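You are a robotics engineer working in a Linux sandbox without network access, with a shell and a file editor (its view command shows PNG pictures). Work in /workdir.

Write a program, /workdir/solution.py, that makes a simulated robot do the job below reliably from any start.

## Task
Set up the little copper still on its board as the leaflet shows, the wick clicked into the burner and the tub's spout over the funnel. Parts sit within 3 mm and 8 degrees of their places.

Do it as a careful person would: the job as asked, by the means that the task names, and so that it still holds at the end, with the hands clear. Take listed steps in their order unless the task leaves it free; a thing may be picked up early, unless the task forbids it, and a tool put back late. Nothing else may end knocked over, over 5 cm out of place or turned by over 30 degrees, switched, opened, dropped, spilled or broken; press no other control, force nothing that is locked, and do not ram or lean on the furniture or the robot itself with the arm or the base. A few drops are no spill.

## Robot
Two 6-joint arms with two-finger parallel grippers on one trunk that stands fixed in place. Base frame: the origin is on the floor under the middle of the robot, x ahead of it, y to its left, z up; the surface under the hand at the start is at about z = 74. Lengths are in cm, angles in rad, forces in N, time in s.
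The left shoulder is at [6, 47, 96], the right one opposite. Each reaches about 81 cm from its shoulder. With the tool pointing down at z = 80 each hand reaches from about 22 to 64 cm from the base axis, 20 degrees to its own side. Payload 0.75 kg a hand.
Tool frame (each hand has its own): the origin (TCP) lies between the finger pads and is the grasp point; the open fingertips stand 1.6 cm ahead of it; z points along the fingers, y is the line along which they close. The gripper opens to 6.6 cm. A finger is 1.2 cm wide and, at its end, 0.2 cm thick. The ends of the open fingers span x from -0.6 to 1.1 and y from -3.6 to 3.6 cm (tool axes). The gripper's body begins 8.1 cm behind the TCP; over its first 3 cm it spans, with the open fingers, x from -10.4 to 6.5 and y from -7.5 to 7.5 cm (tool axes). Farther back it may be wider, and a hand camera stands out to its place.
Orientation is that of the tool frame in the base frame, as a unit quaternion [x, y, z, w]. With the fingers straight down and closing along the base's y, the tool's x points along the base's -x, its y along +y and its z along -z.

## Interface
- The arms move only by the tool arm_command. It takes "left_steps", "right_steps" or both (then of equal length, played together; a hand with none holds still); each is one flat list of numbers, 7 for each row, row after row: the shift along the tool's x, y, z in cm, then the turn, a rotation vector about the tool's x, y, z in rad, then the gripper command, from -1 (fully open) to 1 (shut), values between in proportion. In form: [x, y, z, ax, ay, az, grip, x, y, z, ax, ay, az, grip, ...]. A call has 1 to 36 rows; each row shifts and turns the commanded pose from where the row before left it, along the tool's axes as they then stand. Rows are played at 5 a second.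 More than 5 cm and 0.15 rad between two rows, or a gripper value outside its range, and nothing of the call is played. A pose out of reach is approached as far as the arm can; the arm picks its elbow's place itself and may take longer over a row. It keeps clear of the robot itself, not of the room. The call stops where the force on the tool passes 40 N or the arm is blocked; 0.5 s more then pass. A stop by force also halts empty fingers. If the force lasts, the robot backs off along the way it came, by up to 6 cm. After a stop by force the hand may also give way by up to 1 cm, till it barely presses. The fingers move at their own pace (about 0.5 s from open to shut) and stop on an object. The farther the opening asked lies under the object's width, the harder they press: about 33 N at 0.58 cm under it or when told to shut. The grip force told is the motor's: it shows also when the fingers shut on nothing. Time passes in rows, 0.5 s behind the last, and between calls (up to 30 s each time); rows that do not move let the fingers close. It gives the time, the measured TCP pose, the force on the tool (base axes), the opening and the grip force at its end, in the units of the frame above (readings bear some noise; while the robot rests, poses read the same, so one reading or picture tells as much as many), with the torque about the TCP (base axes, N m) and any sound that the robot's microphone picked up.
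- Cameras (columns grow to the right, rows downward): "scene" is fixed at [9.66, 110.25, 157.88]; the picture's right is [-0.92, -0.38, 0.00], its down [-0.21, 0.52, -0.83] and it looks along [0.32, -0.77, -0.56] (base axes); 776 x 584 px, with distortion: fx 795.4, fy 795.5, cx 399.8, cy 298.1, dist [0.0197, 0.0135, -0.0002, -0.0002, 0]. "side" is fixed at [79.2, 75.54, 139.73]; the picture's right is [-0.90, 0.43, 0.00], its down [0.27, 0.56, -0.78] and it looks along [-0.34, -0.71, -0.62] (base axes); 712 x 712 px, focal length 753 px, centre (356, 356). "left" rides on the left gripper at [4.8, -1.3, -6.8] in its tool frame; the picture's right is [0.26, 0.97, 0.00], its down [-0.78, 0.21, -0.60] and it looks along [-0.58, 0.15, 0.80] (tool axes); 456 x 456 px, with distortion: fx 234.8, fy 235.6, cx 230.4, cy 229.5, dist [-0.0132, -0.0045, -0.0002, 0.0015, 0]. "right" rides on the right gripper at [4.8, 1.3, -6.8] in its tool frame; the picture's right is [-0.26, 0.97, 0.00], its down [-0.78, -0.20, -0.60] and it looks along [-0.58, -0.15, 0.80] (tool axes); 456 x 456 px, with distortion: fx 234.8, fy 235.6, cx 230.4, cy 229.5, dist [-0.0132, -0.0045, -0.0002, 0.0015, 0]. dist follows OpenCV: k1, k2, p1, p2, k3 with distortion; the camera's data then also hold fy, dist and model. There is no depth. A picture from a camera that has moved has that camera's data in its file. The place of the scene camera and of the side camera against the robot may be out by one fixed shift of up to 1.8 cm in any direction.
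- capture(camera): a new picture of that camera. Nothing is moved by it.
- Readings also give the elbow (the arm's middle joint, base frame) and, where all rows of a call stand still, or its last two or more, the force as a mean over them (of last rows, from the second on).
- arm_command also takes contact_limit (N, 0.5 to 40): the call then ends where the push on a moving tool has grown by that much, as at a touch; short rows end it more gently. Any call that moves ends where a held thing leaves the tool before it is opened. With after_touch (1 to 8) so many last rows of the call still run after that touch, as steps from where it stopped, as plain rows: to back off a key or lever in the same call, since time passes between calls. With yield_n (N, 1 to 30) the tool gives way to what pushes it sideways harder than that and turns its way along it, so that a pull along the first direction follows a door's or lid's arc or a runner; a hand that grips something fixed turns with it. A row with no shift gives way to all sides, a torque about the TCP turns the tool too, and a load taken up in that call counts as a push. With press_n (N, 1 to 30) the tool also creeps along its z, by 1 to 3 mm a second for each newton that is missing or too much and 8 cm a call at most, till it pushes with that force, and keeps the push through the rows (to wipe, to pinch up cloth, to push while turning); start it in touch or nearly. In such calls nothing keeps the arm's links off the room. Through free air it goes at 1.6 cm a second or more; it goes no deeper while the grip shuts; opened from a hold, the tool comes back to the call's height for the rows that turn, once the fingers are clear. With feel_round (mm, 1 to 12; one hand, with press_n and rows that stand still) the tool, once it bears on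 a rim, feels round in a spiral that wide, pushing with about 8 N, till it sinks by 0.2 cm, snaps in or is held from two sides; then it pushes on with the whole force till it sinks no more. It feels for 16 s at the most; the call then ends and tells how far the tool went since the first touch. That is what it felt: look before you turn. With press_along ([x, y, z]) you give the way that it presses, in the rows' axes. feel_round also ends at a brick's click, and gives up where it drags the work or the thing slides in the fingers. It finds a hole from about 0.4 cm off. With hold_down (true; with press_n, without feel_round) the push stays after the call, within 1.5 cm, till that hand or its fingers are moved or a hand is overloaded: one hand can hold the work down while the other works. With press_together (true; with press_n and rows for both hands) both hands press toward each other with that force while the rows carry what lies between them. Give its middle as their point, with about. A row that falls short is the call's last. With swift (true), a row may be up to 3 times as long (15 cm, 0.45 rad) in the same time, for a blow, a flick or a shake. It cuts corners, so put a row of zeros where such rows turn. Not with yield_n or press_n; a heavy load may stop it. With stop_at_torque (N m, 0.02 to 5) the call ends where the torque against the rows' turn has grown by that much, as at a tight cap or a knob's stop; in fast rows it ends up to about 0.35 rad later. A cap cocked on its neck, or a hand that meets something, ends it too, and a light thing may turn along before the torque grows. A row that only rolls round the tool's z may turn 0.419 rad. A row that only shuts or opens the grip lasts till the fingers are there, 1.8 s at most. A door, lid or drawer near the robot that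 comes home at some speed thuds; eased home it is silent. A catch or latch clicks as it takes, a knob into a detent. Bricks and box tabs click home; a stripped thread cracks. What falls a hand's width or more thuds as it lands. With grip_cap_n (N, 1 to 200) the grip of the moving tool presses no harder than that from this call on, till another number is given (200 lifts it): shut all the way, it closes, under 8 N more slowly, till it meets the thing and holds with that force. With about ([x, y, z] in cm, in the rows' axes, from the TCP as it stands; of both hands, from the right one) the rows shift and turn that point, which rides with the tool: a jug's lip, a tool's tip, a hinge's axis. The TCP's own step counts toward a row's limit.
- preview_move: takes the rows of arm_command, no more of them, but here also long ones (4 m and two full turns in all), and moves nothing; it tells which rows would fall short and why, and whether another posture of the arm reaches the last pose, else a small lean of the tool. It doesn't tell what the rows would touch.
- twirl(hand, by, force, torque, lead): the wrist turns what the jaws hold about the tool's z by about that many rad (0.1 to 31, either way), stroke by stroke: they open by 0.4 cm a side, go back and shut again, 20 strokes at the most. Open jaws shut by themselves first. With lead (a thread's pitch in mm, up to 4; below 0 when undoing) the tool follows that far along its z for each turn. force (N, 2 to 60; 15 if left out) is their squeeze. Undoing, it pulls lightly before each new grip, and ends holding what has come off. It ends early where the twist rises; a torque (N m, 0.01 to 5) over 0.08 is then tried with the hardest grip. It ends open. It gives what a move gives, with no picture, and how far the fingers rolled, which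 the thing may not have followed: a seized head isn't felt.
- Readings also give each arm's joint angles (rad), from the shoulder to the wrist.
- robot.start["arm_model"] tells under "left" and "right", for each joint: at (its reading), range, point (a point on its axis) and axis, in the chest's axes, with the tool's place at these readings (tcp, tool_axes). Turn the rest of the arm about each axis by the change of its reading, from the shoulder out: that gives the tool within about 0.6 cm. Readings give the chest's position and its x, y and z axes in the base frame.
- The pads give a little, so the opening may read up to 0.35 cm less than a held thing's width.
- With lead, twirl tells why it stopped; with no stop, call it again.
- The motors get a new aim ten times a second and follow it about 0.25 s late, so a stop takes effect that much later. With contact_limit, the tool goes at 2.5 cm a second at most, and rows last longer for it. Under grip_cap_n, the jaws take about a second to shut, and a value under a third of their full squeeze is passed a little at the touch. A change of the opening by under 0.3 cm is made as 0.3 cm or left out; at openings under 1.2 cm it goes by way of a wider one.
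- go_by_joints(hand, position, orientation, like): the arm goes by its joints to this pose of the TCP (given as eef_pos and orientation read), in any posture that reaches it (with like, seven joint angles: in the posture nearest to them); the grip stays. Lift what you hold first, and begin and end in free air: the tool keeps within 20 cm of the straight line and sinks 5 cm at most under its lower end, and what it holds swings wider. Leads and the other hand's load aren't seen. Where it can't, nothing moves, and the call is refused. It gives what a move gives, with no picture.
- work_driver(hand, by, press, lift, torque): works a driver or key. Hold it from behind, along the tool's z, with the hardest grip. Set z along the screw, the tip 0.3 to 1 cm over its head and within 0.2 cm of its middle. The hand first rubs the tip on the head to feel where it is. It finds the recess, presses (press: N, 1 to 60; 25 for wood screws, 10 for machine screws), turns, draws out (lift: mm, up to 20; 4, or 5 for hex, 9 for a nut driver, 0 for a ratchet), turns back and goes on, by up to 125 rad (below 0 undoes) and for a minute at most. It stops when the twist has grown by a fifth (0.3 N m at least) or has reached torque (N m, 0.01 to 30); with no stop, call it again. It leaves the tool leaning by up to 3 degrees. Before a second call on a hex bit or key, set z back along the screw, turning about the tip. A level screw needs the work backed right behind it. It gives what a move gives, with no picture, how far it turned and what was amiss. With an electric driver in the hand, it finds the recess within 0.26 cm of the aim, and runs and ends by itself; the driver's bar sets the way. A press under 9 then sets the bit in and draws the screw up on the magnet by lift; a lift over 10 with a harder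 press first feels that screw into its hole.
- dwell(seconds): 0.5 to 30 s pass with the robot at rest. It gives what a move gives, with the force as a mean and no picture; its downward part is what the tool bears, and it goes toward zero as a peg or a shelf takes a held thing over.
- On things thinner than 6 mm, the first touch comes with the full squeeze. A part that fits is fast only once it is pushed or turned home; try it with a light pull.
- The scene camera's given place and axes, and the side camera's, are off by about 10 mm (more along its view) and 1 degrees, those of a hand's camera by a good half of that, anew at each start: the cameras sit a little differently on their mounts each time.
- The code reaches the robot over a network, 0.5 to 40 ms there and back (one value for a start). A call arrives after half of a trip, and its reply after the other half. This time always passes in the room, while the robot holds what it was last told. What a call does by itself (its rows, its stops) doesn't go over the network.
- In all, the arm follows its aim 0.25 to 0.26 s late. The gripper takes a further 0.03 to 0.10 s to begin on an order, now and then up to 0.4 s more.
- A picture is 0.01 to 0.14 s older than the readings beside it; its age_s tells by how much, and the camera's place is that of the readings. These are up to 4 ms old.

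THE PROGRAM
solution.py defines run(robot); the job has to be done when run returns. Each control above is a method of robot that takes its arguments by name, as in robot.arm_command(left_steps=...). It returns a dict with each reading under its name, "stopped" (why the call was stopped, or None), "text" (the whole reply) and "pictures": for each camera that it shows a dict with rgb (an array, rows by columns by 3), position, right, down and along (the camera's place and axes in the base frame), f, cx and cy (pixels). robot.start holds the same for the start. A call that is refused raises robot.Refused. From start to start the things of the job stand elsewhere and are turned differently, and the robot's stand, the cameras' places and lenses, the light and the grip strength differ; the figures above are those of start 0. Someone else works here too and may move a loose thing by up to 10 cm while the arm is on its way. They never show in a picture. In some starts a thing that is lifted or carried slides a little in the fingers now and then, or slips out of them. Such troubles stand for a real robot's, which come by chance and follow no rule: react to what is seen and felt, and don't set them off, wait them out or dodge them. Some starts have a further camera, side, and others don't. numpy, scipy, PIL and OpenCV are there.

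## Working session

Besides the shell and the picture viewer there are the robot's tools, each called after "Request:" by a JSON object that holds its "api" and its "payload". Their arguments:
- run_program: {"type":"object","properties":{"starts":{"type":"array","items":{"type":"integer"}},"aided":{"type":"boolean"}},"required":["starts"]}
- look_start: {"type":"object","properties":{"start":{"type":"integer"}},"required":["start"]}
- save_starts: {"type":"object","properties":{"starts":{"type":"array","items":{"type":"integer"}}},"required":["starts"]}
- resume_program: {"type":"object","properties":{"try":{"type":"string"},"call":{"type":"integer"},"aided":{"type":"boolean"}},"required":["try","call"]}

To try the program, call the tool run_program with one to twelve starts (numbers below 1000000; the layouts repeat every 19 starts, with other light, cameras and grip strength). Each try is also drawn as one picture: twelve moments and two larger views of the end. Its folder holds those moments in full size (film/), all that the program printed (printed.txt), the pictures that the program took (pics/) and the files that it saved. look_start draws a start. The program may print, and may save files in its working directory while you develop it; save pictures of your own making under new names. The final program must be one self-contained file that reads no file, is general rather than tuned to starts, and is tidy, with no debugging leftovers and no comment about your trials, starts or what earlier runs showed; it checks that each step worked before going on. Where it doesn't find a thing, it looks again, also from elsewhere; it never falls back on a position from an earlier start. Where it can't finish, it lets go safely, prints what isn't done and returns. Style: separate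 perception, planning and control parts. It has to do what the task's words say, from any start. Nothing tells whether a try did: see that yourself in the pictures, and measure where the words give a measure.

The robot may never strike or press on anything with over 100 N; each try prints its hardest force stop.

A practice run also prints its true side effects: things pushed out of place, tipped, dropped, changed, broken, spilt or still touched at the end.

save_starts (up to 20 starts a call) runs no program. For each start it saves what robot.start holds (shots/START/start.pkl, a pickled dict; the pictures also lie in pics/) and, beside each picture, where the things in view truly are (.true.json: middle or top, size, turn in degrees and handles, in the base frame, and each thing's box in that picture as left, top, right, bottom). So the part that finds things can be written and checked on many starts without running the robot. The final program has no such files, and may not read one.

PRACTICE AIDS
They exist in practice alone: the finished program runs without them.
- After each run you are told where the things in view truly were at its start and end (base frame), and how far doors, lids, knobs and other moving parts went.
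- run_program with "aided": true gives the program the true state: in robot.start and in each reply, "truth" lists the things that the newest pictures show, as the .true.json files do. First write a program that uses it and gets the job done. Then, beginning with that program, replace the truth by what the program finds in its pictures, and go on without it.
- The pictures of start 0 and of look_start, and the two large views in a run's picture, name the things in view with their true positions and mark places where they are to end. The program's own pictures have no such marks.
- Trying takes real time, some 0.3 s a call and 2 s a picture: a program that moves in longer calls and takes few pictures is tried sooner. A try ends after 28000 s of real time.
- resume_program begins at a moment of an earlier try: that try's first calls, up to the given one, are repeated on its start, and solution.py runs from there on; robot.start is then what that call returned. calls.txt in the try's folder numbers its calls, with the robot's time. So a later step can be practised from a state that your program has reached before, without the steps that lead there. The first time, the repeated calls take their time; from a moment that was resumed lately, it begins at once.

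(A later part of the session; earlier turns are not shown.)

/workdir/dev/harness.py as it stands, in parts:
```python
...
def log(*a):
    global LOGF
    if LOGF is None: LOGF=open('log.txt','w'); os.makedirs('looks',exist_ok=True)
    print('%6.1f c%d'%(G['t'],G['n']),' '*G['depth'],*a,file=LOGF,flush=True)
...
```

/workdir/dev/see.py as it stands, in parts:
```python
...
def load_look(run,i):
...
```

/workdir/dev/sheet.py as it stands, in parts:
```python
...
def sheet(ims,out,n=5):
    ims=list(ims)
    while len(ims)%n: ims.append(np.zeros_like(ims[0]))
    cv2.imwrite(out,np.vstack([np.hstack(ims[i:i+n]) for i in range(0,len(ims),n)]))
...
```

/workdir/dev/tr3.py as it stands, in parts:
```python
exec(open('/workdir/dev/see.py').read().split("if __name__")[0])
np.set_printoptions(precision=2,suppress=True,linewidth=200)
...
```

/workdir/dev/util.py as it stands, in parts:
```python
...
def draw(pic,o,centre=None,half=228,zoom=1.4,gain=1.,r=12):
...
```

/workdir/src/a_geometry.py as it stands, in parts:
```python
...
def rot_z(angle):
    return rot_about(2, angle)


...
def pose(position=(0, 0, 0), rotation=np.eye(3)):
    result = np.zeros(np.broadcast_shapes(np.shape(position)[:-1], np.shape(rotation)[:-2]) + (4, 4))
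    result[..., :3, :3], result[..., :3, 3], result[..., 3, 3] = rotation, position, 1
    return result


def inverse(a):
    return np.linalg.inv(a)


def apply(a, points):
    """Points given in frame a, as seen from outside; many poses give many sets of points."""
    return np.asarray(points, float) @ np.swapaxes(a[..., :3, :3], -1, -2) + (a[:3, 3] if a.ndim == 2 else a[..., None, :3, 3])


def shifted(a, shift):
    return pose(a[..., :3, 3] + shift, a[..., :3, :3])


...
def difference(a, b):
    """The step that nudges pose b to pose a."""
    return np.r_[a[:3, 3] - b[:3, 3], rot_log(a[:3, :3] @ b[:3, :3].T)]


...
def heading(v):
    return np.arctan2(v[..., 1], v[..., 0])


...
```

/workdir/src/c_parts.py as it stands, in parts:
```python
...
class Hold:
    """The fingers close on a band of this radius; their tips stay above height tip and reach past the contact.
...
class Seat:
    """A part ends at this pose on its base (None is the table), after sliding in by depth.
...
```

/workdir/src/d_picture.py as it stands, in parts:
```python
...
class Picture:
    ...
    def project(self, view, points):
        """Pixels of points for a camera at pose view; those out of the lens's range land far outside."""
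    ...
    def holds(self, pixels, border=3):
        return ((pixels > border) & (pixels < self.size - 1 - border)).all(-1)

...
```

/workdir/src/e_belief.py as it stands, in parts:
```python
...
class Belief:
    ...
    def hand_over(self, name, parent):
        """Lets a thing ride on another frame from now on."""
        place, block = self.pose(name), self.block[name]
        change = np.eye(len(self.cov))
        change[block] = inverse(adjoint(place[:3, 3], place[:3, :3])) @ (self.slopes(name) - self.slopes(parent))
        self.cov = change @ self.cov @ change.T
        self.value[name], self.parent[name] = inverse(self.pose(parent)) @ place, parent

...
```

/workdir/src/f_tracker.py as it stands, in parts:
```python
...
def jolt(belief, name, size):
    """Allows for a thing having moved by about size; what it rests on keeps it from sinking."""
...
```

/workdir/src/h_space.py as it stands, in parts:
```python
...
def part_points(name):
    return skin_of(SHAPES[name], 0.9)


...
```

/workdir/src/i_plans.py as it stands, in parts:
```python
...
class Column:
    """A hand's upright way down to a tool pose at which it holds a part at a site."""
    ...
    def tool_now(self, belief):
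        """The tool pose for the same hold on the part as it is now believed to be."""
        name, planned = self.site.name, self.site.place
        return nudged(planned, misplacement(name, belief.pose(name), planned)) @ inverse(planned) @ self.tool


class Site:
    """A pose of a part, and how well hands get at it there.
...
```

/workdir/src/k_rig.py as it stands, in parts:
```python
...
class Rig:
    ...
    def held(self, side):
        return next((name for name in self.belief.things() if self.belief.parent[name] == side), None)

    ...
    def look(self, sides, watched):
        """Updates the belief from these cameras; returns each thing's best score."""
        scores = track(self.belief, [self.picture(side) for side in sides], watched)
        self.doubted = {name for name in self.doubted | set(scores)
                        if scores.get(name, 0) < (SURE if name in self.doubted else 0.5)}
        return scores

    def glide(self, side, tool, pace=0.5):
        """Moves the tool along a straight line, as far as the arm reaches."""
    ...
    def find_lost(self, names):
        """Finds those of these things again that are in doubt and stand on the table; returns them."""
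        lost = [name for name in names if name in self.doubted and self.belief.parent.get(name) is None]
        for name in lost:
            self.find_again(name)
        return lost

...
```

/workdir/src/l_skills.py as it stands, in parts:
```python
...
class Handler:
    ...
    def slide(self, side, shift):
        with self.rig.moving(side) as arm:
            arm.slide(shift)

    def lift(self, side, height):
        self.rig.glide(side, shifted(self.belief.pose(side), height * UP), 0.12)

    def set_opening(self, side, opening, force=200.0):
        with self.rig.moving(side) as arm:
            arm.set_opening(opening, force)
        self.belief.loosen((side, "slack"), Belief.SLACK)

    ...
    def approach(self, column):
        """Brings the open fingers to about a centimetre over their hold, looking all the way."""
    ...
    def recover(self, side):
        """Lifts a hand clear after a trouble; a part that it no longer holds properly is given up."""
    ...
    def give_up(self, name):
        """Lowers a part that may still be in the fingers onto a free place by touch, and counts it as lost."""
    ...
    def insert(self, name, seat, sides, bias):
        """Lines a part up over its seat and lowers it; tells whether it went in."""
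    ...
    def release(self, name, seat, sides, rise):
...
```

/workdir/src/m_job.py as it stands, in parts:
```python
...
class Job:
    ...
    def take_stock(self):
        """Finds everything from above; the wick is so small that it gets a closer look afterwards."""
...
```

```bash
cd /workdir && cat > solution.py <<'E'
exec(open('/workdir/dev/harness.py').read())
G['light']=True
@guarded
def run(robot):
    job=Job(robot); rig,B,H=job.rig,job.belief,job.handler
    job.take_stock()
    for pitch,tip,reach in [(44,6.5,.65),(44,6.5,1.1),(44,6.5,1.5),(44,6.0,1.1),(44,6.0,1.7),(44,5.5,1.5),(44,5.5,2.2),(60,6.5,.65),(60,6.5,1.4),(60,6.0,1.4),(60,6.0,2.2),(28,6.5,.65),(28,6.0,1.0),(28,5.5,1.3),(10,6.5,.65),(10,5.5,.8)]:
      try:
        rig.find_lost(['tub'])
        hold=Hold(3.43,tip,reach,wall=0.29); site=Site(B,'tub',B.pose('tub'),hold=hold)
        tools,costs,_=site.grips; k=np.abs(PITCHES-pitch*DEG).argmin(); c=costs[:,k]
        if np.isinf(c.min()): log('EXP',pitch,tip,reach,'infeasible'); continue
        s,*g=np.unravel_index(c.argmin(),c.shape); side=SIDES[s]; col=Column(side,tools[k][tuple(g)],site)
        H.approach(col)
        for _ in range(3):
            height=B.pose(side)[2,3]-col.tool_now(B)[2,3]
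            if height>.08: H.slide(side,-height*UP); rig.look([side],['tub'])
        H.set_opening(side,0); w0=rig.arms[side].width; f=rig.arms[side].reply[side+'_finger_force']
        H.holds[side]=hold; B.hand_over('tub',side); v0=B.value['tub'].copy(); jolt(B,'tub',.1); rig.look([side],['tub']); v1=B.value['tub'].copy()
        jolt(B,'tub',.1); H.lift(side,2.5); rig.look([side],['tub']); jolt(B,'tub',.1); sc=rig.look([side],['tub']); v2=B.value['tub'].copy(); w1=rig.arms[side].width
        t=B.pose(side); rig.glide(side,shifted(t,(0,4,3)),.7); rig.glide(side,t,.7); jolt(B,'tub',.1); rig.look([side],['tub']); v3=B.value['tub'].copy()
        def d(a,b):
            e=difference(a,b); p=apply(a,apply(inverse(b),(0.19,0,1.)))-(0.19,0,1.); return '%s %s'%(p.round(2),(e[3:]/DEG).round(1))
        log('EXP',pitch,tip,reach,'F%.0f w %.2f %.2f %.2f'%(f,w0,w1,rig.arms[side].width),'sc%.2f'%sc.get('tub',0),'close',d(v1,v0),'lift',d(v2,v1),'shake',d(v3,v2))
        p=B.pose('tub'); seat=Seat(None,pose((*p[:2,3],TABLE),rot_z(heading(p[:3,0]))))
        H.insert('tub',seat,[side],np.zeros(3)); H.release('tub',seat,[side],5)
      except Trouble as e:
        log('EXP',pitch,tip,reach,e)
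        for s in SIDES:
            if rig.held(s): H.give_up('tub')
            H.recover(s)
E
cat src/b_shapes.py | head -120
```

```text
# =====================================================================================
# Solids: each lists its edges as seen from a point, is hit by rays and tells distances
# =====================================================================================


class Lathe:
    """An outline of (radius, height) points, counter-clockwise, turned round its z axis."""

    def __init__(self, outline, paint, place=None, rims=True, flanks=True):
        self.outline = np.array(outline, float)
        self.paint, self.rims, self.flanks = paint, rims, flanks
        self.place = pose() if place is None else place
        self.start = self.outline
        self.run = np.roll(self.outline, -1, axis=0) - self.outline
        self.normal = unit(self.run[:, ::-1] * [1, -1])
        self.solid = self.start[:, 0] + np.abs(self.run[:, 0]) > 1e-6
        low, high = self.outline[:, 1].min(), self.outline[:, 1].max()
        self.middle = np.array([0, 0, (low + high) / 2])
        self.reach = np.hypot(self.outline[:, 0].max(), (high - low) / 2)

    def edges(self, eye, spacing):
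        """Points, tangents, outward directions and whether each is on a contour."""
        found = []
        before = np.roll(self.normal, 1, axis=0)
        for (r, z), n0, n1 in zip(self.outline, before, self.normal):
            if r < 1e-6 or not self.rims:
                continue
            count = int(np.clip(2 * np.pi * r / spacing, 12, 160))
            angle = (np.arange(count) + 0.37) * 2 * np.pi / count
            out = np.c_[np.cos(angle), np.sin(angle), np.zeros(count)]
            points = r * out + z * UP
            view = unit(eye - points)
            face0, face1 = ((view * (n[0] * out + n[1] * UP)).sum(1) > 0 for n in (n0, n1))
            contour = (face0 != face1) & (n0[0] * n1[1] - n0[1] * n1[0] > 0)
            keep = contour | (face0 & face1 & (n0 @ n1 < 0.8))
            mean = unit(n0 + n1)
            found.append([a[keep] for a in (points, np.cross(UP, out), mean[0] * out + mean[1] * UP, contour)])
        for (r, z), run, n in zip(self.start[self.solid], self.run[self.solid], self.normal[self.solid]):
            length = np.linalg.norm(run)
            if n[0] < 0.05 or length < 0.4 * spacing or not self.flanks:
                continue
            cosine = (r - n[1] * (eye[2] - z) / n[0]) / (np.hypot(eye[0], eye[1]) + 1e-9)
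            if abs(cosine) >= 1:
                continue
            count = int(np.ceil(length / spacing))
            along = ((np.arange(count) + 0.5) / count)[:, None]
            for side in (-1, 1):
                out = rot_z(heading(eye) + side * np.arccos(cosine))[:, 0]
                line = run[0] * out + run[1] * UP
                ones = np.ones((count, 1))
                found.append([r * out + z * UP + along * line, ones * line / length,
                              ones * (n[0] * out + n[1] * UP), np.ones(count, bool)])
        return found

    def hit(self, eye, rays):
        """How far each ray goes before it meets the solid."""
        (r0, z0), (dr, dz) = self.start[self.solid].T, self.run[self.solid].T
        flat = np.abs(dz) < 1e-6
        slope = dr / np.where(flat, 1, dz)
        base, grow = r0 + slope * (eye[2] - z0), slope * rays[:, 2:]
        across, toward = (rays[:, :2] ** 2).sum(1)[:, None], (rays[:, :2] @ eye[:2])[:, None]
        a, b, c = across - grow ** 2, toward - base * grow, eye[:2] @ eye[:2] - base ** 2
        with np.errstate(invalid="ignore", divide="ignore"):
            root = np.sqrt(b * b - a * c)
            best = np.full(len(rays), np.inf)
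            for t in ((-b - root) / a, (-b + root) / a):
                part = (eye[2] + t * rays[:, 2:] - z0) / dz
                best = np.minimum(best, np.where((part >= 0) & (part <= 1) & (t > 0) & ~flat, t, np.inf).min(1))
            if flat.any():
                t = (z0[flat] - eye[2]) / rays[:, 2:]
                part = (np.sqrt(eye[:2] @ eye[:2] + 2 * t * toward + t * t * across) - r0[flat]) / dr[flat]
                best = np.minimum(best, np.where((part >= 0) & (part <= 1) & (t > 0), t, np.inf).min(1))
        return best

    def distance(self, points):
        """From each point to the surface; below zero inside."""
        offset = np.c_[np.hypot(points[:, 0], points[:, 1]), points[:, 2]][:, None] - self.start[self.solid]
        run = self.run[self.solid]
        along = np.clip((offset * run).sum(-1) / (run * run).sum(-1), 0, 1)
        level = offset[..., 1] / np.where(np.abs(run[:, 1]) < 1e-9, 1e-9, run[:, 1])
        inside = ((level >= 0) & (level < 1) & (level * run[:, 0] > offset[..., 0])).sum(1) % 2
        return np.linalg.norm(offset - along[..., None] * run, axis=-1).min(1) * (1 - 2 * inside)

    def skin(self, spacing):
        """Points all over the surface."""
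        points = []
        for start, run in zip(self.start[self.solid], self.run[self.solid]):
            for r, z in np.linspace(start, start + run, int(np.linalg.norm(run) / spacing) + 1, endpoint=False):
                angle = np.linspace(0, 2 * np.pi, int(2 * np.pi * r / spacing) + 1, endpoint=False) + 7 * z
                points.append(r * rot_z(angle)[..., 0] + z * UP)
        return np.vstack(points)


class Convex:
    """The convex hull of some corners; lines lists the edges that may be matched in pictures."""

    def __init__(self, corners, paint, lines=(), place=None):
        self.corners, self.paint = np.array(corners, float), paint
        self.lines = np.array(lines, float).reshape(-1, 2, 3)
        self.place = pose() if place is None else place
        self.planes = np.unique(ConvexHull(self.corners).equations.round(6), axis=0)
        self.middle = (self.corners.min(0) + self.corners.max(0)) / 2
        self.reach = np.linalg.norm(self.corners - self.middle, axis=1).max()

    def edges(self, eye, spacing):
        found = []
        for a, b in self.lines:
            count = int(np.clip(np.linalg.norm(b - a) / spacing, 2, 70))
            faces = self.planes[np.argsort(-(self.planes @ np.r_[(a + b) / 2, 1]))[:2]]
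            facing = faces @ np.r_[eye, 1] > 0
            ones = np.ones((count, 1))
            found.append([a + (np.arange(count)[:, None] + 0.5) / count * (b - a), ones * unit(b - a),
                          ones * unit(faces[:, :3].sum(0)), np.full(count, facing[0] != facing[1])])
        return found

    def hit(self, eye, rays):
        rate = rays @ self.planes[:, :3].T
        rate = np.where(np.abs(rate) < 1e-9, 1e-9, rate)
        t = -(self.planes @ np.r_[eye, 1]) / rate
```

Request:
{"api": "run_program", "payload": {"starts": [11,17,2,7]}}

```text
start 11: the program ran to its end; ended at 284 s after 214 calls; force stops 0; side effects: none; picture: runs/033_start11/film.png
truly, at the start (base frame, cm): still board middle [48.8, 11.5, 75.5], turned -92.0 degrees; spirit burner middle [40.0, 64.8, 75.3], turned -32.0 degrees; iron trivet middle [44.9, 51.7, 77.1], turned 173.0 degrees; copper boiler middle [48.1, 36.8, 78.4], turned -97.0 degrees; mash sieve middle [62.8, 37.0, 75.6], turned -137.0 degrees; copper helmet middle [62.0, 14.0, 77.3], turned 40.0 degrees; oak pillar middle [61.2, -24.9, 78.3], turned 24.0 degrees; cooling tub middle [54.2, -10.6, 77.9], turned 9.0 degrees; copper coil middle [40.1, -8.5, 78.2], turned -91.0 degrees; swan neck pipe middle [29.4, 9.8, 79.5], turned -96.0 degrees; dial thermometer middle [29.9, 23.5, 76.5], turned -69.0 degrees; blue flask middle [36.1, -16.9, 76.8], turned 116.0 degrees; small funnel middle [35.6, -31.9, 75.5], turned -109.0 degrees; wick plug middle [36.7, 29.9, 75.0], turned 101.0 degrees; pipe holder middle [29.7, 12.9, 76.5], turned -96.0 degrees
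truly, at the end (base frame, cm): still board middle [48.8, 11.5, 75.5], turned -92.0 degrees; spirit burner middle [40.0, 64.8, 75.3], turned -32.0 degrees; iron trivet middle [44.9, 51.7, 77.1], turned 173.0 degrees; copper boiler middle [48.1, 36.8, 78.4], turned -97.0 degrees; mash sieve middle [62.8, 37.0, 75.6], turned -137.0 degrees; copper helmet middle [62.0, 14.0, 77.3], turned 40.0 degrees; oak pillar middle [61.2, -24.9, 78.3], turned 24.0 degrees; cooling tub middle [53.0, -10.7, 77.9], turned 19.0 degrees; copper coil middle [40.1, -8.5, 78.2], turned -91.0 degrees; swan neck pipe middle [29.4, 9.8, 79.5], turned -96.0 degrees; dial thermometer middle [29.9, 23.5, 76.5], turned -69.0 degrees; blue flask middle [36.1, -16.9, 76.8], turned 116.0 degrees; small funnel middle [35.6, -31.9, 75.5], turned -109.0 degrees; wick plug middle [36.7, 29.9, 75.0], turned 101.0 degrees; pipe holder middle [29.7, 12.9, 76.5], turned -96.0 degrees; leaflet middle [77.6, 11.8, 87.3], turned -90.0 degrees

start 17: the program ran to its end; ended at 317 s after 326 calls; force stops 0; side effects: none; picture: runs/033_start17/film.png
truly, at the start (base frame, cm): still board middle [48.5, 9.4, 75.5], turned -91.0 degrees; spirit burner middle [29.1, 46.4, 75.3], turned -27.0 degrees; iron trivet middle [35.7, 34.2, 77.1], turned -169.0 degrees; copper boiler middle [53.6, 35.5, 78.4], turned 0.0 degrees; mash sieve middle [61.6, 23.7, 75.6], turned -14.0 degrees; copper helmet middle [52.7, 55.1, 77.3], turned -131.0 degrees; oak pillar middle [59.0, -12.2, 78.3], turned 93.0 degrees; cooling tub middle [59.7, -31.9, 77.9], turned 124.0 degrees; copper coil middle [45.4, -26.3, 78.2], turned -151.0 degrees; swan neck pipe middle [30.9, 6.3, 79.5], turned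 -92.0 degrees; dial thermometer middle [36.2, 23.2, 75.7], turned -13.0 degrees; blue flask middle [28.5, -18.6, 76.8], turned -121.0 degrees; small funnel middle [34.0, -38.9, 75.5], turned -162.0 degrees; wick plug middle [62.3, 9.8, 75.0], turned 62.0 degrees; pipe holder middle [31.0, 9.3, 76.5], turned -92.0 degrees; leaflet middle [78.5, 6.4, 87.3], turned -86.0 degrees
truly, at the end (base frame, cm): still board middle [48.5, 9.4, 75.5], turned -91.0 degrees; spirit burner middle [29.1, 46.4, 75.3], turned -27.0 degrees; iron trivet middle [35.7, 34.2, 77.1], turned -169.0 degrees; copper boiler middle [53.6, 35.5, 78.4], turned 0.0 degrees; mash sieve middle [61.6, 23.7, 75.6], turned -14.0 degrees; copper helmet middle [52.7, 55.1, 77.3], turned -131.0 degrees; oak pillar middle [59.0, -12.2, 78.3], turned 93.0 degrees; cooling tub middle [59.8, -32.9, 77.9], turned 124.0 degrees; copper coil middle [45.4, -26.3, 78.2], turned -151.0 degrees; swan neck pipe middle [30.9, 6.3, 79.5], turned -92.0 degrees; dial thermometer middle [36.2, 23.2, 75.7], turned -13.0 degrees; blue flask middle [28.5, -18.6, 76.8], turned -121.0 degrees; small funnel middle [34.0, -38.9, 75.5], turned -162.0 degrees; wick plug middle [62.3, 9.8, 75.0], turned 62.0 degrees; leaflet middle [78.5, 6.4, 87.3], turned -86.0 degrees; pipe holder middle [31.0, 9.3, 76.5], turned -92.0 degrees

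start 2: the program ran to its end; ended at 317 s after 325 calls; force stops 0; side effects: none; picture: runs/033_start2/film.png
truly, at the start (base frame, cm): still board middle [47.5, 4.9, 75.5], turned -89.0 degrees; spirit burner middle [53.6, 25.4, 75.3], turned -166.0 degrees; iron trivet middle [41.8, 28.8, 77.1], turned -163.0 degrees; copper boiler middle [63.1, 39.5, 78.4], turned 45.0 degrees; mash sieve middle [39.0, 54.2, 75.6], turned -135.0 degrees; copper helmet middle [44.2, 41.7, 77.3], turned 51.0 degrees; oak pillar middle [58.7, -27.5, 78.3], turned -18.0 degrees; cooling tub middle [56.3, -17.1, 77.9], turned -168.0 degrees; copper coil middle [39.1, -40.0, 78.2], turned 157.0 degrees; swan neck pipe middle [30.8, -4.1, 79.5], turned -90.0 degrees; dial thermometer middle [59.4, 0.7, 75.7], turned 30.0 degrees; blue flask middle [34.0, -27.4, 76.8], turned -66.0 degrees; small funnel middle [37.8, -17.7, 75.5], turned -22.0 degrees; wick plug middle [57.8, 17.7, 75.0], turned 45.0 degrees; pipe holder middle [30.8, -1.1, 76.5], turned -90.0 degrees
truly, at the end (base frame, cm): still board middle [47.5, 4.9, 75.5], turned -89.0 degrees; spirit burner middle [53.6, 25.4, 75.3], turned -166.0 degrees; iron trivet middle [41.8, 28.8, 77.1], turned -163.0 degrees; copper boiler middle [63.1, 39.5, 78.4], turned 45.0 degrees; mash sieve middle [39.0, 54.2, 75.6], turned -135.0 degrees; copper helmet middle [44.2, 41.7, 77.3], turned 51.0 degrees; oak pillar middle [58.7, -27.5, 78.3], turned -18.0 degrees; cooling tub middle [55.2, -15.6, 77.9], turned -171.0 degrees; copper coil middle [39.1, -40.0, 78.2], turned 157.0 degrees; swan neck pipe middle [30.8, -4.1, 79.5], turned -90.0 degrees; dial thermometer middle [59.4, 0.7, 75.7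], turned 30.0 degrees; blue flask middle [34.0, -27.4, 76.8], turned -66.0 degrees; small funnel middle [37.8, -17.7, 75.5], turned -22.0 degrees; wick plug middle [57.8, 17.7, 75.0], turned 45.0 degrees; leaflet middle [76.3, 4.5, 87.3], turned -84.0 degrees; pipe holder middle [30.8, -1.1, 76.5], turned -90.0 degrees

start 7: the program ran to its end; ended at 272 s after 274 calls; force stops 0; side effects: none; picture: runs/033_start7/film.png
truly, at the start (base frame, cm): still board middle [50.0, 0.1, 75.5], turned -95.0 degrees; spirit burner middle [38.4, 46.4, 75.3], turned -92.0 degrees; iron trivet middle [34.8, 36.5, 77.1], turned -10.0 degrees; copper boiler middle [53.0, 36.0, 78.4], turned -90.0 degrees; mash sieve middle [68.1, 30.0, 75.6], turned 128.0 degrees; copper helmet middle [51.6, 49.9, 77.3], turned -77.0 degrees; oak pillar middle [30.0, -21.3, 78.3], turned -102.0 degrees; cooling tub middle [48.3, -29.0, 77.9], turned -179.0 degrees; copper coil middle [32.8, -39.5, 78.2], turned -111.0 degrees; swan neck pipe middle [32.0, 0.7, 79.5], turned -98.0 degrees; dial thermometer middle [60.9, 20.6, 75.7], turned -152.0 degrees; blue flask middle [37.5, -27.2, 76.8], turned 107.0 degrees; small funnel middle [37.2, -20.0, 75.5], turned -107.0 degrees; wick plug middle [37.9, 27.0, 75.0], turned 93.0 degrees; pipe holder middle [32.4, 3.7, 76.5], turned -98.0 degrees
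truly, at the end (base frame, cm): still board middle [50.0, 0.1, 75.5], turned -95.0 degrees; spirit burner middle [38.4, 46.4, 75.3], turned -92.0 degrees; iron trivet middle [34.8, 36.5, 77.1], turned -10.0 degrees; copper boiler middle [53.0, 36.0, 78.4], turned -90.0 degrees; mash sieve middle [68.1, 30.0, 75.6], turned 128.0 degrees; copper helmet middle [51.6, 49.9, 77.3], turned -77.0 degrees; oak pillar middle [30.0, -21.3, 78.3], turned -102.0 degrees; cooling tub middle [47.4, -28.6, 77.9], turned -180.0 degrees; copper coil middle [32.8, -39.5, 78.2], turned -111.0 degrees; swan neck pipe middle [32.0, 0.7, 79.5], turned -98.0 degrees; dial thermometer middle [60.9, 20.6, 75.7], turned -152.0 degrees; blue flask middle [37.5, -27.2, 76.8], turned 107.0 degrees; small funnel middle [37.2, -20.0, 75.5], turned -107.0 degrees; wick plug middle [37.9, 27.0, 75.0], turned 93.0 degrees; leaflet middle [77.0, 0.4, 87.3], turned -94.0 degrees; pipe holder middle [32.4, 3.7, 76.5], turned -98.0 degrees
```

```bash
cd /workdir && for k in 11 17 2 7; do echo == $k; grep -h "EXP\|Traceback" runs/033_start$k/log.txt | cut -c13-200; done
```

```text
== 11
EXP 44 6.5 0.65 the tub is not where it was believed to be
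EXP 44 6.5 1.1 the tub is not where it was believed to be
EXP 44 6.5 1.5 infeasible
EXP 44 6.0 1.1 infeasible
EXP 44 6.0 1.7 infeasible
EXP 44 5.5 1.5 infeasible
EXP 44 5.5 2.2 infeasible
EXP 60 6.5 0.65 infeasible
EXP 60 6.5 1.4 infeasible
EXP 60 6.0 1.4 infeasible
EXP 60 6.0 2.2 infeasible
EXP 28 6.5 0.65 F33 w 0.28 0.28 0.28 sc0.75 close [-0.  0. -0.] [0. 0. 0.] lift [ 0.23 -0.03 -0.22] [ 0.9 -0.8 -0.5] shake [0.   0.   0.01] [ 0.1 -0.  -0. ]
EXP 28 6.0 1.0 the tub is not where it was believed to be
 EXP 28 5.5 1.3 F33 w 0.34 0.34 0.34 sc0.81 close [ 0.28 -0.01 -0.1 ] [-0.5 -0.3  0.2] lift [ 0.03  0.01 -0.04] [ 0.4 -0.1 -0.2] shake [-0.  0. -0.] [ 0.1 -0.  -0. ]
 EXP 28 5.5 1.3 the tub is not where it was believed to be
 EXP 10 6.5 0.65 F33 w 0.25 0.25 0.25 sc0.83 close [ 0.05 -0.08 -0.09] [ 0.7 -0.7 -0.2] lift [-0.   -0.   -0.03] [ 0.4 -0.4 -0. ] shake [-0.    0.    0.01] [ 0.  -0.1 -0. ]
 EXP 10 5.5 0.8 F33 w 0.31 0.31 0.31 sc0.87 close [ 0.17 -0.06 -0.02] [0.2 0.2 0.2] lift [ 0.01  0.01 -0.02] [-0.2 -0.3  0.1] shake [0.01 0.   0.  ] [-0.1 -0.   0. ]
== 17
EXP 44 6.5 0.65 F29 w 0.31 0.33 0.33 sc0.92 close [-0.01  0.    0.08] [-0.7  0.9  0.6] lift [ 0.04 -0.02 -0.23] [ 0.4 -1.3 -0.3] shake [ 0. -0. -0.] [ 0. -0. -0.]
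 EXP 44 6.5 1.1 F28 w 0.38 0.38 0.38 sc0.86 close [-0.15 -0.04  0.22] [-0.5  1.5  0.4] lift [ 0.02 -0.   -0.03] [ 0.6 -0.1 -0.5] shake [-0.03 -0.03 -0.15] [-0.2 -1.5  0.2]
 EXP 44 6.5 1.5 infeasible
 EXP 44 6.0 1.1 infeasible
 EXP 44 6.0 1.7 infeasible
 EXP 44 5.5 1.5 infeasible
 EXP 44 5.5 2.2 infeasible
 EXP 60 6.5 0.65 infeasible
 EXP 60 6.5 1.4 infeasible
 EXP 60 6.0 1.4 infeasible
 EXP 60 6.0 2.2 infeasible
 EXP 28 6.5 0.65 F28 w 0.33 0.33 0.33 sc0.93 close [-0.07  0.03 -0.02] [-0.4  0.  -0.5] lift [0.   0.   0.01] [ 0.3 -0.2 -0.4] shake [ 0.   -0.   -0.01] [ 0.1  0.  -0.1]
 EXP 28 6.0 1.0 F28 w 0.35 0.35 0.33 sc0.92 close [-0.04  0.07 -0.03] [0.5 0.  0.3] lift [0.   0.   0.01] [-0.6 -0.7  0.4] shake [ 0.01 -0.01  0.06] [-0.7 -3.3 -0.8]
 EXP 28 5.5 1.3 F28 w 0.38 0.38 0.38 sc0.92 close [-0.04  0.06 -0.07] [ 1.7 -0.2  1.8] lift [-0.  0.  0.] [-0.4 -0.6  0.6] shake [ 0. -0.  0.] [-0.1 -0.  -0.1]
 EXP 10 6.5 0.65 F28 w 0.31 0.31 0.31 sc0.91 close [0.03 0.01 0.01] [ 0.   0.2 -1.5] lift [-0.03 -0.   -0.08] [ 0.1 -0.4 -0.9] shake [-0.  0. -0.] [ 0.1 -0.  -0.1]
 EXP 10 5.5 0.8 F28 w 0.29 0.29 0.29 sc0.87 close [-0.08  0.02 -0.02] [ 0.5 -0.   3. ] lift [ 0.    0.   -0.01] [-0.6 -0.5  0.4] shake [-0.   -0.    0.01] [-0.   0.   0.1]
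== 2
EXP 44 6.5 0.65 F33 w 0.38 0.38 0.32 sc0.87 close [ 0.23  0.05 -0.25] [-0.3 -0.3 -1.8] lift [ 0.01  0.01 -0.  ] [-0.6 -0.1  0.4] shake [ 0.04 -0.01  0.13] [-1.6 -2.8 -0.6]
EXP 44 6.5 1.1 F32 w 0.35 0.35 0.35 sc0.86 close [-0.05  0.11  0.09] [ 0.1  0.1 -0.8] lift [-0.    0.    0.01] [-0.5 -0.2  0.2] shake [ 0.09  0.01 -0.09] [-1.4  0.  -1.5]
 EXP 44 6.5 1.5 infeasible
 EXP 44 6.0 1.1 infeasible
 EXP 44 6.0 1.7 infeasible
 EXP 44 5.5 1.5 infeasible
 EXP 44 5.5 2.2 infeasible
 EXP 60 6.5 0.65 infeasible
 EXP 60 6.5 1.4 infeasible
 EXP 60 6.0 1.4 infeasible
 EXP 60 6.0 2.2 infeasible
 EXP 28 6.5 0.65 F33 w 0.32 0.32 0.32 sc0.86 close [ 0.22  0.1  -0.15] [ 0.4 -0.3 -1.2] lift [ 0.02  0.01 -0.01] [-0.3 -0.   0. ] shake [-0. -0.  0.] [-0.   0.   0.1]
 EXP 28 6.0 1.0 F33 w 0.35 0.35 0.35 sc0.92 close [ 0.03 -0.09  0.  ] [-0.1  0.2  0.4] lift [-0.02  0.    0.02] [ 0.2 -0.5 -0.5] shake [-0. -0.  0.] [ 0. -0.  0.]
 EXP 28 5.5 1.3 F33 w 0.32 0.32 0.32 sc0.87 close [-0.13  0.19  0.1 ] [ 2.  -0.5 -0.7] lift [-0.12 -0.    0.04] [ 2.1 -0.9  0.1] shake [ 0.  0. -0.] [ 0.  -0.  -0.1]
 EXP 10 6.5 0.65 F33 w 0.24 0.24 0.24 sc0.88 close [ 0.14  0.12 -0.04] [ 0.1  0.2 -2.7] lift [ 0.04 -0.01  0.03] [-0.  -0.2 -0.9] shake [ 0.  0. -0.] [-0.1  0.  -0.1]
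 EXP 10 5.5 0.8 F33 w 0.24 0.24 0.24 sc0.89 close [0.06 0.04 0.  ] [ 0.2  0.1 -2. ] lift [ 0.  0. -0.] [ 0.2 -0.1 -0.4] shake [-0.  0. -0.] [ 0.1  0.  -0. ]
== 7
EXP 44 6.5 0.65 F31 w 0.35 0.35 0.32 sc0.90 close [ 0.22  0.03 -0.22] [-0.2 -1.1 -1.6] lift [ 0.    0.01 -0.  ] [-0.5 -0.3  0.3] shake [ 0.    0.   -0.01] [-0.  -0.1 -0.1]
EXP 44 6.5 1.1 F31 w 0.35 0.35 0.32 sc0.89 close [0.03 0.1  0.02] [-0.9 -0.2 -1.4] lift [ 0.03  0.01 -0.02] [-0.5 -0.8 -1. ] shake [-0.  0. -0.] [-0.2 -0.3  0.1]
EXP 44 6.5 1.5 infeasible
EXP 44 6.0 1.1 infeasible
EXP 44 6.0 1.7 infeasible
EXP 44 5.5 1.5 infeasible
EXP 44 5.5 2.2 infeasible
EXP 60 6.5 0.65 infeasible
EXP 60 6.5 1.4 infeasible
EXP 60 6.0 1.4 infeasible
EXP 60 6.0 2.2 infeasible
 EXP 28 6.5 0.65 F31 w 0.28 0.28 0.28 sc0.83 close [0.01 0.09 0.02] [ 0.5 -0.2 -0.2] lift [-0.    0.01 -0.02] [-0.2 -0.3  0.6] shake [0.   0.   0.01] [ 0.1  0.  -0.1]
 EXP 28 6.0 1.0 F31 w 0.32 0.32 0.32 sc0.83 close [ 0.03 -0.01  0.  ] [ 1.2 -0.2  1.4] lift [ 0.01  0.01 -0.03] [-0.1 -0.2  0.1] shake [ 0.    0.01 -0.  ] [ 0.1  0.  -0.1]
 EXP 28 5.5 1.3 F31 w 0.32 0.32 0.32 sc0.82 close [ 0.08  0.16 -0.04] [ 1.  -0.9 -1.3] lift [ 0.    0.01 -0.01] [ 0.2 -0.4 -0.6] shake [ 0.01  0.   -0.01] [-0.  -0.1 -0.1]
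 EXP 10 6.5 0.65 F32 w 0.32 0.32 0.32 sc0.87 close [-0.13  0.1  -0.01] [ 0.9 -0.2  3.4] lift [-0.01 -0.    0.  ] [-0.5 -0.4  0.7] shake [ 0. -0. -0.] [-0.1 -0.  -0. ]
 EXP 10 5.5 0.8 F31 w 0.32 0.32 0.32 sc0.86 close [0.01 0.02 0.  ] [-0.1  0.1 -1. ] lift [-0.02  0.    0.  ] [ 0.4 -0.6 -0.8] shake [ 0. -0. -0.] [ 0.1 -0.  -0. ]
```

```bash
cd /workdir && grep -v "park\|steer\|lower\|opening" runs/033_start11/log.txt | cut -c1-150 | sed -n 14,75p
```

```text
  32.3 c24  found ['wick'] 10 {'wick': (0.93, [36.2, 31.1, 75.0], 90, -80)} 10.1s
  67.8 c26  L1 r tub=86 moved [-0.02 -0.06 -0.  ] | boa94 hel77 w1.71
  69.2 c28  L2 r tub=80 moved [ 0.02  0.03 -0.  ] | boa93 hel71 spo88 w1.71
  70.5 c30  L3 r tub=65 moved [ 0.   -0.01 -0.  ] | boa70 spo74 w1.71
  70.5 c30  EXP 44 6.5 0.65 the tub is not where it was believed to be
  71.8 c31  find_again tub
  71.8 c31   take_view right [ 51.65 -11.09  74.  ] ['tub']
  73.4 c33   take_view right [ 51.65 -11.09  74.  ] ['tub']
  79.0 c35   found ['tub'] 2 {'tub': (1.1, [51.5, -11.0, 74.0], 0, 8)} 7.0s
  93.5 c38  L4 r tub=91 moved [ 0.11 -0.05 -0.  ] | boa92 hel94 w1.71
  94.7 c40  L5 r tub=86 moved [ 0.02  0.02 -0.  ] | pip94 boa80 hel91 w1.71
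  95.8 c42  L6 r tub=69 moved [ 0. -0. -0.] | hol78 boa56 hel92 spo72 w1.71
  95.8 c42  EXP 44 6.5 1.1 the tub is not where it was believed to be
  97.1 c43  find_again tub
  97.1 c43   take_view right [ 51.67 -11.06  74.01] ['tub']
  98.8 c45   take_view right [ 51.67 -11.06  74.01] ['tub']
 104.4 c47   found ['tub'] 2 {'tub': (1.11, [51.7, -11.0, 74.1], 0, 8)} 7.1s
 104.4 c47  EXP 44 6.5 1.5 infeasible
 104.4 c47  EXP 44 6.0 1.1 infeasible
 104.4 c47  EXP 44 6.0 1.7 infeasible
 104.4 c47  EXP 44 5.5 1.5 infeasible
 104.4 c47  EXP 44 5.5 2.2 infeasible
 104.4 c47  EXP 60 6.5 0.65 infeasible
 104.4 c47  EXP 60 6.5 1.4 infeasible
 104.4 c47  EXP 60 6.0 1.4 infeasible
 104.4 c47  EXP 60 6.0 2.2 infeasible
 120.4 c49  L7 r tub=80 moved [-0.01 -0.03 -0.06] | boa92 hel67 spo91 w1.71
 121.9 c51  L8 r tub=79 moved [ 0.02  0.02 -0.05] | boa84 spo93 w1.71
 123.2 c53  L9 r tub=70 moved [ 0.   -0.01 -0.  ] | boa58 w1.71
 126.8 c57  L10 r tub=70 moved [ 0.  0. -0.] | boa40 w1.71
 128.3 c59  L11 r tub=79 moved [ 0.   -0.01  0.01] |  w1.71
 129.6 c61  L12 r tub=68 inhand [0. 0. 0.] | boa12 w0.28
 132.8 c63  L13 r tub=74 inhand [ 0.17 -0.16 -0.12] | boa33 w0.28
 132.8 c64  L14 r tub=74 inhand [ 0.   -0.01 -0.01] | boa34 w0.28
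 135.9 c67  L15 r tub=73 inhand [ 0.   -0.01  0.01] | boa33 w0.28
 135.9 c67  EXP 28 6.5 0.65 F33 w 0.28 0.28 0.28 sc0.75 close [-0.  0. -0.] [0. 0. 0.] lift [ 0.23 -0.03 -0.22] [ 0.9 -0.8 -0.5] shake [0.   0.   0.01
 135.9 c67  insert tub seat(None [ 51.31 -11.35  74.  ]) ['right'] [0. 0. 0.]
 137.1 c69   L16 r tub=75 inhand [ 0.   -0.01 -0.  ] | boa36 w0.28
 139.5 c72   L17 r tub=75 inhand [ 0. -0.  0.] | boa35 w0.28
 142.2 c75   L18 r tub=76 inhand [ 0. -0. -0.] | boa33 w0.28
 143.6 c77   L19 r tub=75 inhand [ 0.02  0.02 -0.02] | boa33 w0.28
 144.9 c79   L20 r tub=74 inhand [ 0.09  0.02 -0.06] | boa34 w0.28
 144.9 c79  release tub seat(None [ 51.31 -11.35  74.  ]) ['right'] 5
 146.3 c81   L21 r tub=85 moved [-0.   -0.02  0.  ] |  w1.46
 149.6 c83   L22 r tub=87 moved [-0.03 -0.01  0.05] | boa59 w1.46
 150.7 c84   settle tub [-0.   -0.1  -0.23  0.31  0.02 -0.69]
 152.2 c86  L23 r tub=81 moved [ 0.03  0.04 -0.  ] | boa93 hel51 spo90 w1.77
 153.9 c88  L24 r tub=83 moved [ 0.06 -0.   -0.01] | boa75 spo96 w1.77
 155.2 c90  L25 r tub=69 moved [0. 0. 0.] | boa64 w1.77
 155.2 c90  EXP 28 6.0 1.0 the tub is not where it was believed to be
 156.8 c91  find_again tub
 156.8 c91   take_view right [ 51.4  -11.21  73.99] ['tub']
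 158.6 c93   take_view right [ 51.4  -11.21  73.99] ['tub']
 164.2 c95   found ['tub'] 2 {'tub': (1.08, [51.3, -11.2, 74.1], 0, 13)} 7.0s
 175.8 c97  L26 r tub=78 moved [ 0.01 -0.03 -0.04] | boa87 hel8 spo95 w1.71
 177.1 c99  L27 r tub=78 moved [-0.   -0.01  0.  ] | boa76 spo89 w1.71
 178.4 c101  L28 r tub=90 moved [-0.   -0.01  0.05] | boa80 w1.71
 182.1 c105  L29 r tub=88 moved [-0. -0. -0.] | boa58 w1.71
 183.4 c107  L30 r tub=88 moved [ 0.   -0.    0.01] |  w1.71
 184.3 c109  L31 r tub=90 moved [ 0.  0. -0.] |  w1.71
 185.3 c111  L32 r tub=82 inhand [ 0.23  0.04 -0.11] |  w0.34
 188.4 c113  L33 r tub=80 inhand [ 0.04 -0.04 -0.01] |  w0.34
```

```bash
cd /workdir && cat src/d_picture.py; cat dev/see.py
```

```text
# =====================================================================================
# Perception: pictures, and where a model's edges lie in them
# =====================================================================================

EDGE_COLOURS = np.array([[0.33, 0.33, 0.33], [0.75, -0.75, 0.0], [0.3, 0.3, -0.6]], np.float32)


class Picture:
    def __init__(self, side, data):
        self.side = side
        self.arms = {}
        self.rgb = np.asarray(data["rgb"])
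        self.size = np.array(self.rgb.shape[1::-1])
        self.focal = np.array([data["f"], data.get("fy", data["f"])])
        self.centre = np.array([data["cx"], data["cy"]])
        self.dist = np.array(data.get("dist", np.zeros(5)), float)
        u, _, v = np.linalg.svd(np.c_[data["right"], data["down"], data["along"]])
        self.told = pose(data["position"], u @ v)
        self.contrast = cv2.GaussianBlur(self.rgb.astype(np.float32) @ EDGE_COLOURS.T, (0, 0), 0.5)

    def project(self, view, points):
        """Pixels of points for a camera at pose view; those out of the lens's range land far outside."""
        local = (np.asarray(points) - view[:3, 3]) @ view[:3, :3]
        x, y = np.moveaxis(local[..., :2] / np.maximum(local[..., 2:], 1e-3), -1, 0)
        r2 = x * x + y * y
        k1, k2, p1, p2, k3 = self.dist
        gain = 1 + r2 * (k1 + r2 * (k2 + r2 * k3))
        bent = np.stack([x * gain + 2 * p1 * x * y + p2 * (r2 + 2 * x * x),
                         y * gain + 2 * p2 * x * y + p1 * (r2 + 2 * y * y)], -1)
        return np.where(((r2 < 3) & (local[..., 2] > 0.5))[..., None], bent * self.focal + self.centre, -1e4)

    def rays(self, view, pixels):
        matrix = np.array([[self.focal[0], 0, self.centre[0]], [0, self.focal[1], self.centre[1]], [0, 0, 1]])
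        flat = cv2.undistortPoints(np.asarray(pixels, float).reshape(-1, 1, 2), matrix, self.dist).reshape(-1, 2)
        return unit(np.c_[flat, np.ones(len(flat))]) @ view[:3, :3].T

    def holds(self, pixels, border=3):
        return ((pixels > border) & (pixels < self.size - 1 - border)).all(-1)

    def edge_strength(self, pixels, normals, offsets):
        """The colour's slope across each edge point, at these offsets along its normal."""
        spots = pixels[:, None] + offsets[:, None] * normals[:, None]
        along = normals[:, None, ::-1] * [1, -1]
        slope = 0
        for side in (-1.3, 0, 1.3):
            for sign in (-1, 1):
                at = (spots + side * along + sign * 0.6 * normals[:, None]).astype(np.float32)
                slope = slope + sign * cv2.remap(self.contrast, at, None, cv2.INTER_CUBIC,
                                                 borderMode=cv2.BORDER_REPLICATE)
        return np.linalg.norm(slope, axis=-1) / 3.6

    @cached_property
    def tints(self):
        """At half size: each pixel's redness, blueness and brightness, as logarithms against the table's."""
        logs = np.log(cv2.resize(self.rgb.astype(np.float32), None, fx=0.5, fy=0.5, interpolation=cv2.INTER_AREA) + 12)
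        tints = logs @ np.array([[1, 0, 1 / 3], [-1, -1, 1 / 3], [0, 1, 1 / 3]], np.float32)
        green = -cv2.blur(tints[..., :2], (5, 5)).max(-1)
        return tints - np.median(tints[green >= np.percentile(green, 85)], axis=0)

    @cached_property
    def paints(self):
        """At half size: the log-likelihood of each paint at each pixel."""
        result = {}
        for paint, clusters in PAINTS.items():
            density = sum((1 + (((self.tints - row[:3]) / row[3:]) ** 2).sum(-1) / 8) ** -5.5 / np.prod(row[3:])
                          for row in np.array(clusters, np.float32))
            result[paint] = np.log(density / len(clusters) + 0.02)
        return result

    @cached_property
    def table_top(self):
        """At half size: the convex hull of the table's colour."""
        green = cv2.erode((self.paints["table"] > 5).astype(np.uint8), np.ones((5, 5)))
        return cv2.fillConvexPoly(green, cv2.convexHull(cv2.findNonZero(green)), 1) > 0 if green.any() else green > 0

    @cached_property
    def edge_maps(self):
        """For eight directions of the normal: how clearly an edge runs through each pixel, from 0 to 1."""
        slopes = np.stack([cv2.Sobel(self.contrast, -1, *order) for order in ((1, 0), (0, 1))], -1) / 8
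        normals = rot_z(np.arange(8) * np.pi / 8)[:, :2, 0].T.astype(np.float32)
        across = np.sqrt(((slopes @ normals) ** 2).sum(2))
        clear = np.maximum(across - np.roll(across, 4, axis=-1), 0)
        return clear / (clear + 5)

    def edge_nearness(self, pixels, normals, radius):
        """For sets of edge points: how clear an edge with the same normal lies within about radius pixels."""
        size = 2 * int(radius) + 1
        maps = cv2.GaussianBlur(cv2.dilate(self.edge_maps, np.ones((size, size))), (0, 0), 0.3 + radius / 2)
        x, y = np.moveaxis(np.clip(pixels + 0.5, 0, self.size - 1).astype(int), -1, 0)
        return np.where(self.holds(pixels, 0), maps[y, x, np.round(heading(normals) * 8 / np.pi).astype(int) % 8], 0.3)


class Outline:
    """The visible edge points of the wanted bodies; each body is a list of solids with a pose.

    moves tells how each point's pixel follows seven numbers for each wanted body: its shift, its turn,
    and by how many pixels it looks fatter than it is. rates is the part of that along the point's normal.
    """

    def __init__(self, picture, view, bodies, wanted, step=4.0):
        self.picture = picture
        eye, focal = view[:3, 3], picture.focal[0]
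        solids = [(solid, place @ solid.place) for shape, place in bodies.values() for solid in shape]
        found = []
        for index, name in enumerate(wanted):
            shape, body_place = bodies[name]
            for number, solid in enumerate(shape):
                place = body_place @ solid.place
                offset = apply(place, solid.middle) - eye
                distance = np.linalg.norm(offset)
                if offset @ view[:3, 2] < 0.55 * distance - solid.reach:
                    continue
                for points, tangents, outward, contour in solid.edges(apply(inverse(place), eye), step * distance / focal):
                    found.append(np.c_[apply(place, points), tangents @ place[:3, :3].T, outward @ place[:3, :3].T,
                                       contour, np.full((len(points), 2), (index, number))])
        table = np.vstack(found + [np.zeros((0, 12))])
        table = table[picture.holds(picture.project(view, table[:, :3]))]
        sight = table[:, :3] + 0.03 * table[:, 6:9] - eye
        table = table[cast(solids, eye, unit(sight))[0] > np.linalg.norm(sight, axis=1) - 0.12]
        points = table[:, :3]
        pixels = picture.project(view, points)
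        slopes = np.stack([picture.project(view, points + 0.01 * axis) - pixels for axis in np.eye(3)], -1) / 0.01
        normals = unit(np.einsum("nij,nj->ni", slopes, table[:, 3:6]))[:, ::-1] * [1, -1]
        normals *= np.where(np.einsum("ni,nij,nj->n", normals, slopes, table[:, 6:9]) < 0, -1, 1)[:, None]
        contour = table[:, 9] > 0
        keep = ~self._crowded(pixels, normals, contour, step)
        self.pixels, self.normals, self.contour = pixels[keep], normals[keep], contour[keep]
        self.body, self.solid = table[keep, 10].astype(int), table[keep, 11].astype(int)
        levers = points[keep] - np.array([bodies[name][1][:3, 3] for name in wanted])[self.body]
        slopes = np.concatenate([slopes[keep], np.cross(levers[:, None], slopes[keep]),
                                 (self.normals * self.contour[:, None])[..., None]], -1)
        owner = self.body[:, None] == np.arange(len(wanted))
        self.moves = (slopes[:, :, None] * owner[:, None, :, None]).reshape(len(slopes), 2, 7 * len(wanted))
        self.rates = np.einsum("ni,nik->nk", self.normals, self.moves)

    @staticmethod
    def _crowded(pixels, normals, contour, step):
        """Creases that run so close beside another edge that the picture blurs the two into one."""
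        crowded = np.zeros(len(pixels), bool)
        if len(pixels):
            a, b = cKDTree(pixels).query_pairs(step, output_type="ndarray").T
            gap = np.abs(((pixels[a] - pixels[b]) * normals[a]).sum(1))
            close = (np.abs((normals[a] * normals[b]).sum(1)) > 0.9) & (gap > 0.5) & (gap < 2.5)
            crowded[a[close]] = crowded[b[close]] = True
        return crowded & ~contour

    def candidates(self, reach, count=4):
        """For each point: the offsets of the strongest picture edges along its normal, and their worth."""
        if not len(self.pixels):
            return np.zeros((0, count)), np.zeros((0, count))
        offsets = np.arange(-reach - 0.5, reach + 0.6, 0.5)
        strength = self.picture.edge_strength(self.pixels, self.normals, offsets)
        left, middle, right = strength[:, :-2], strength[:, 1:-1], strength[:, 2:]
        peak = np.where((middle > left) & (middle >= right), middle, 0)
        where = offsets[1:-1] + 0.25 * (left - right) / np.minimum(left + right - 2 * middle, -1e-6) * (peak > 0)
        best = np.argsort(-peak, axis=1)[:, :count]
        peak, where = np.take_along_axis(peak, best, 1), np.take_along_axis(where, best, 1)
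        worth = peak ** 2 / (peak ** 2 + 4.0 ** 2) * np.sqrt(peak / (peak[:, :1] + 1e-6))
        return where, worth * np.where(self.contour, 1.0, 0.6)[:, None]


def soft_match(where, worth, moved, blur):
    """Each point's likely edge offset, and its weight, once the points have moved by so many pixels."""
    likely = worth * np.exp(-0.5 * ((where - moved[:, None]) / blur) ** 2)
    total = likely.sum(1)
    return (likely * where).sum(1) / (total + 1e-9), total / (total + 0.25)
# python dev/see.py RUN i j k ... [half=..] [n=..] [raw=1|2]: overlays of looks (belief after the look)
exec(open('/workdir/dev/util.py').read())
def load_look(run,i):
    d=U(open(f'/workdir/runs/{run}/looks/{i:03d}.pkl','rb')).load()
    if len(d)==8: d=(d[0],[(d[1],d[2],d[4])],d[3],*d[5:])
    D,P,w,val,par,T=d
    B0=Belief(); B0.__dict__=D; B0.shape={n:SHAPES[n] if n in SHAPES else FINGERS[n[1]] for n in D['shape']}; pics=[]
    for side,arms,d in P:
        d['rgb']=cv2.imdecode(d['rgb'],1); p=Picture(side,d); p.arms=arms; pics.append(p)
    B=B0.branch(); B.value,B.parent=val,par
    return B0,B,pics,w,T
if __name__=='__main__':
    o=dict(half=100,n=3,raw=0); o.update({a.split('=')[0]:int(a.split('=')[1]) for a in sys.argv[2:] if '=' in a}); ims=[]
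    for raw in ((0,),(1,),(0,1))[o['raw']]:
      for i in [int(a) for a in sys.argv[2:] if '=' not in a]:
        B0,B,pics,w,T=load_look(sys.argv[1],i)
        for p in pics:
            c=None if o['half']>=228 else p.project(B.pose((p.side,'camera')),apply(B.pose(w[0]),part_points(w[0]).mean(0)))
            z=1290/o['n']/2/o['half']
            im=draw(p,None,c,o['half'],z,1.3) if raw else overlay(B,p,centre=c,half=o['half'],zoom=z,gain=1.3,r=10)
            cv2.putText(im,f'{i} {p.side}',(5,18),0,.55,(255,255,255),1); ims.append(im)
    sheet(ims,'/workdir/v/a.png',o['n'])
```

```bash
cd /workdir && cat > dev/wt.py <<'E'
# python dev/wt.py RUN name i j ...: which contour points of a thing are matched (green) or not (red)
import sys; argv=sys.argv; sys.argv=argv[:1]; __name__='x'
exec(open('/workdir/dev/see.py').read())
o=dict(half=228,n=2); o.update({a.split('=')[0]:int(a.split('=')[1]) for a in argv[3:] if '=' in a}); ims=[]; name=argv[2]
for i in [int(a) for a in argv[3:] if '=' not in a]:
    B0,B,pics,w,T=load_look(argv[1],i)
    for p in pics:
        f=Fit(B,p,[name]); z=1290/o['n']/2/o['half']; c=p.size/2 if o['half']>=228 else p.project(B.pose((p.side,'camera')),apply(B.pose(name),part_points(name).mean(0)))
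        im=draw(p,None,c,o['half'],z,1.2)
        if f.scores:
          for q,k,wt in zip(f.outline.pixels,f.outline.contour,f.weight):
            q=z*(o['half']+c-q); cv2.circle(im,tuple((q*16).astype(int).tolist()),22 if k else 10,(0,255,0) if wt>.6 else (0,255,255) if wt>.3 else (0,0,255),-1,cv2.LINE_AA,4)
        cv2.putText(im,f'{i} {p.side} {f.scores.get(name,0):.2f}',(5,18),0,.55,(255,255,255),1); ims.append(im)
sheet(ims,'/workdir/v/a.png',o['n'])
E
python dev/wt.py 032_start11 tub 152 155 156 166
```

```text
Traceback (most recent call last):
  File "/workdir/dev/wt.py", line 3, in <module>
    exec(open('/workdir/dev/see.py').read())
    ~~~~^^^^^^^^^^^^^^^^^^^^^^^^^^^^^^^^^^^^
  File "<string>", line 2, in <module>
  File "<string>", line 1, in <module>
  File "<string>", line 3, in <module>
  File "/workdir/src/i_plans.py", line 64, in <module>
    @dataclass
     ^^^^^^^^^
AttributeError: 'NoneType' object has no attribute '__dict__'. Did you mean: '__dir__'?
```

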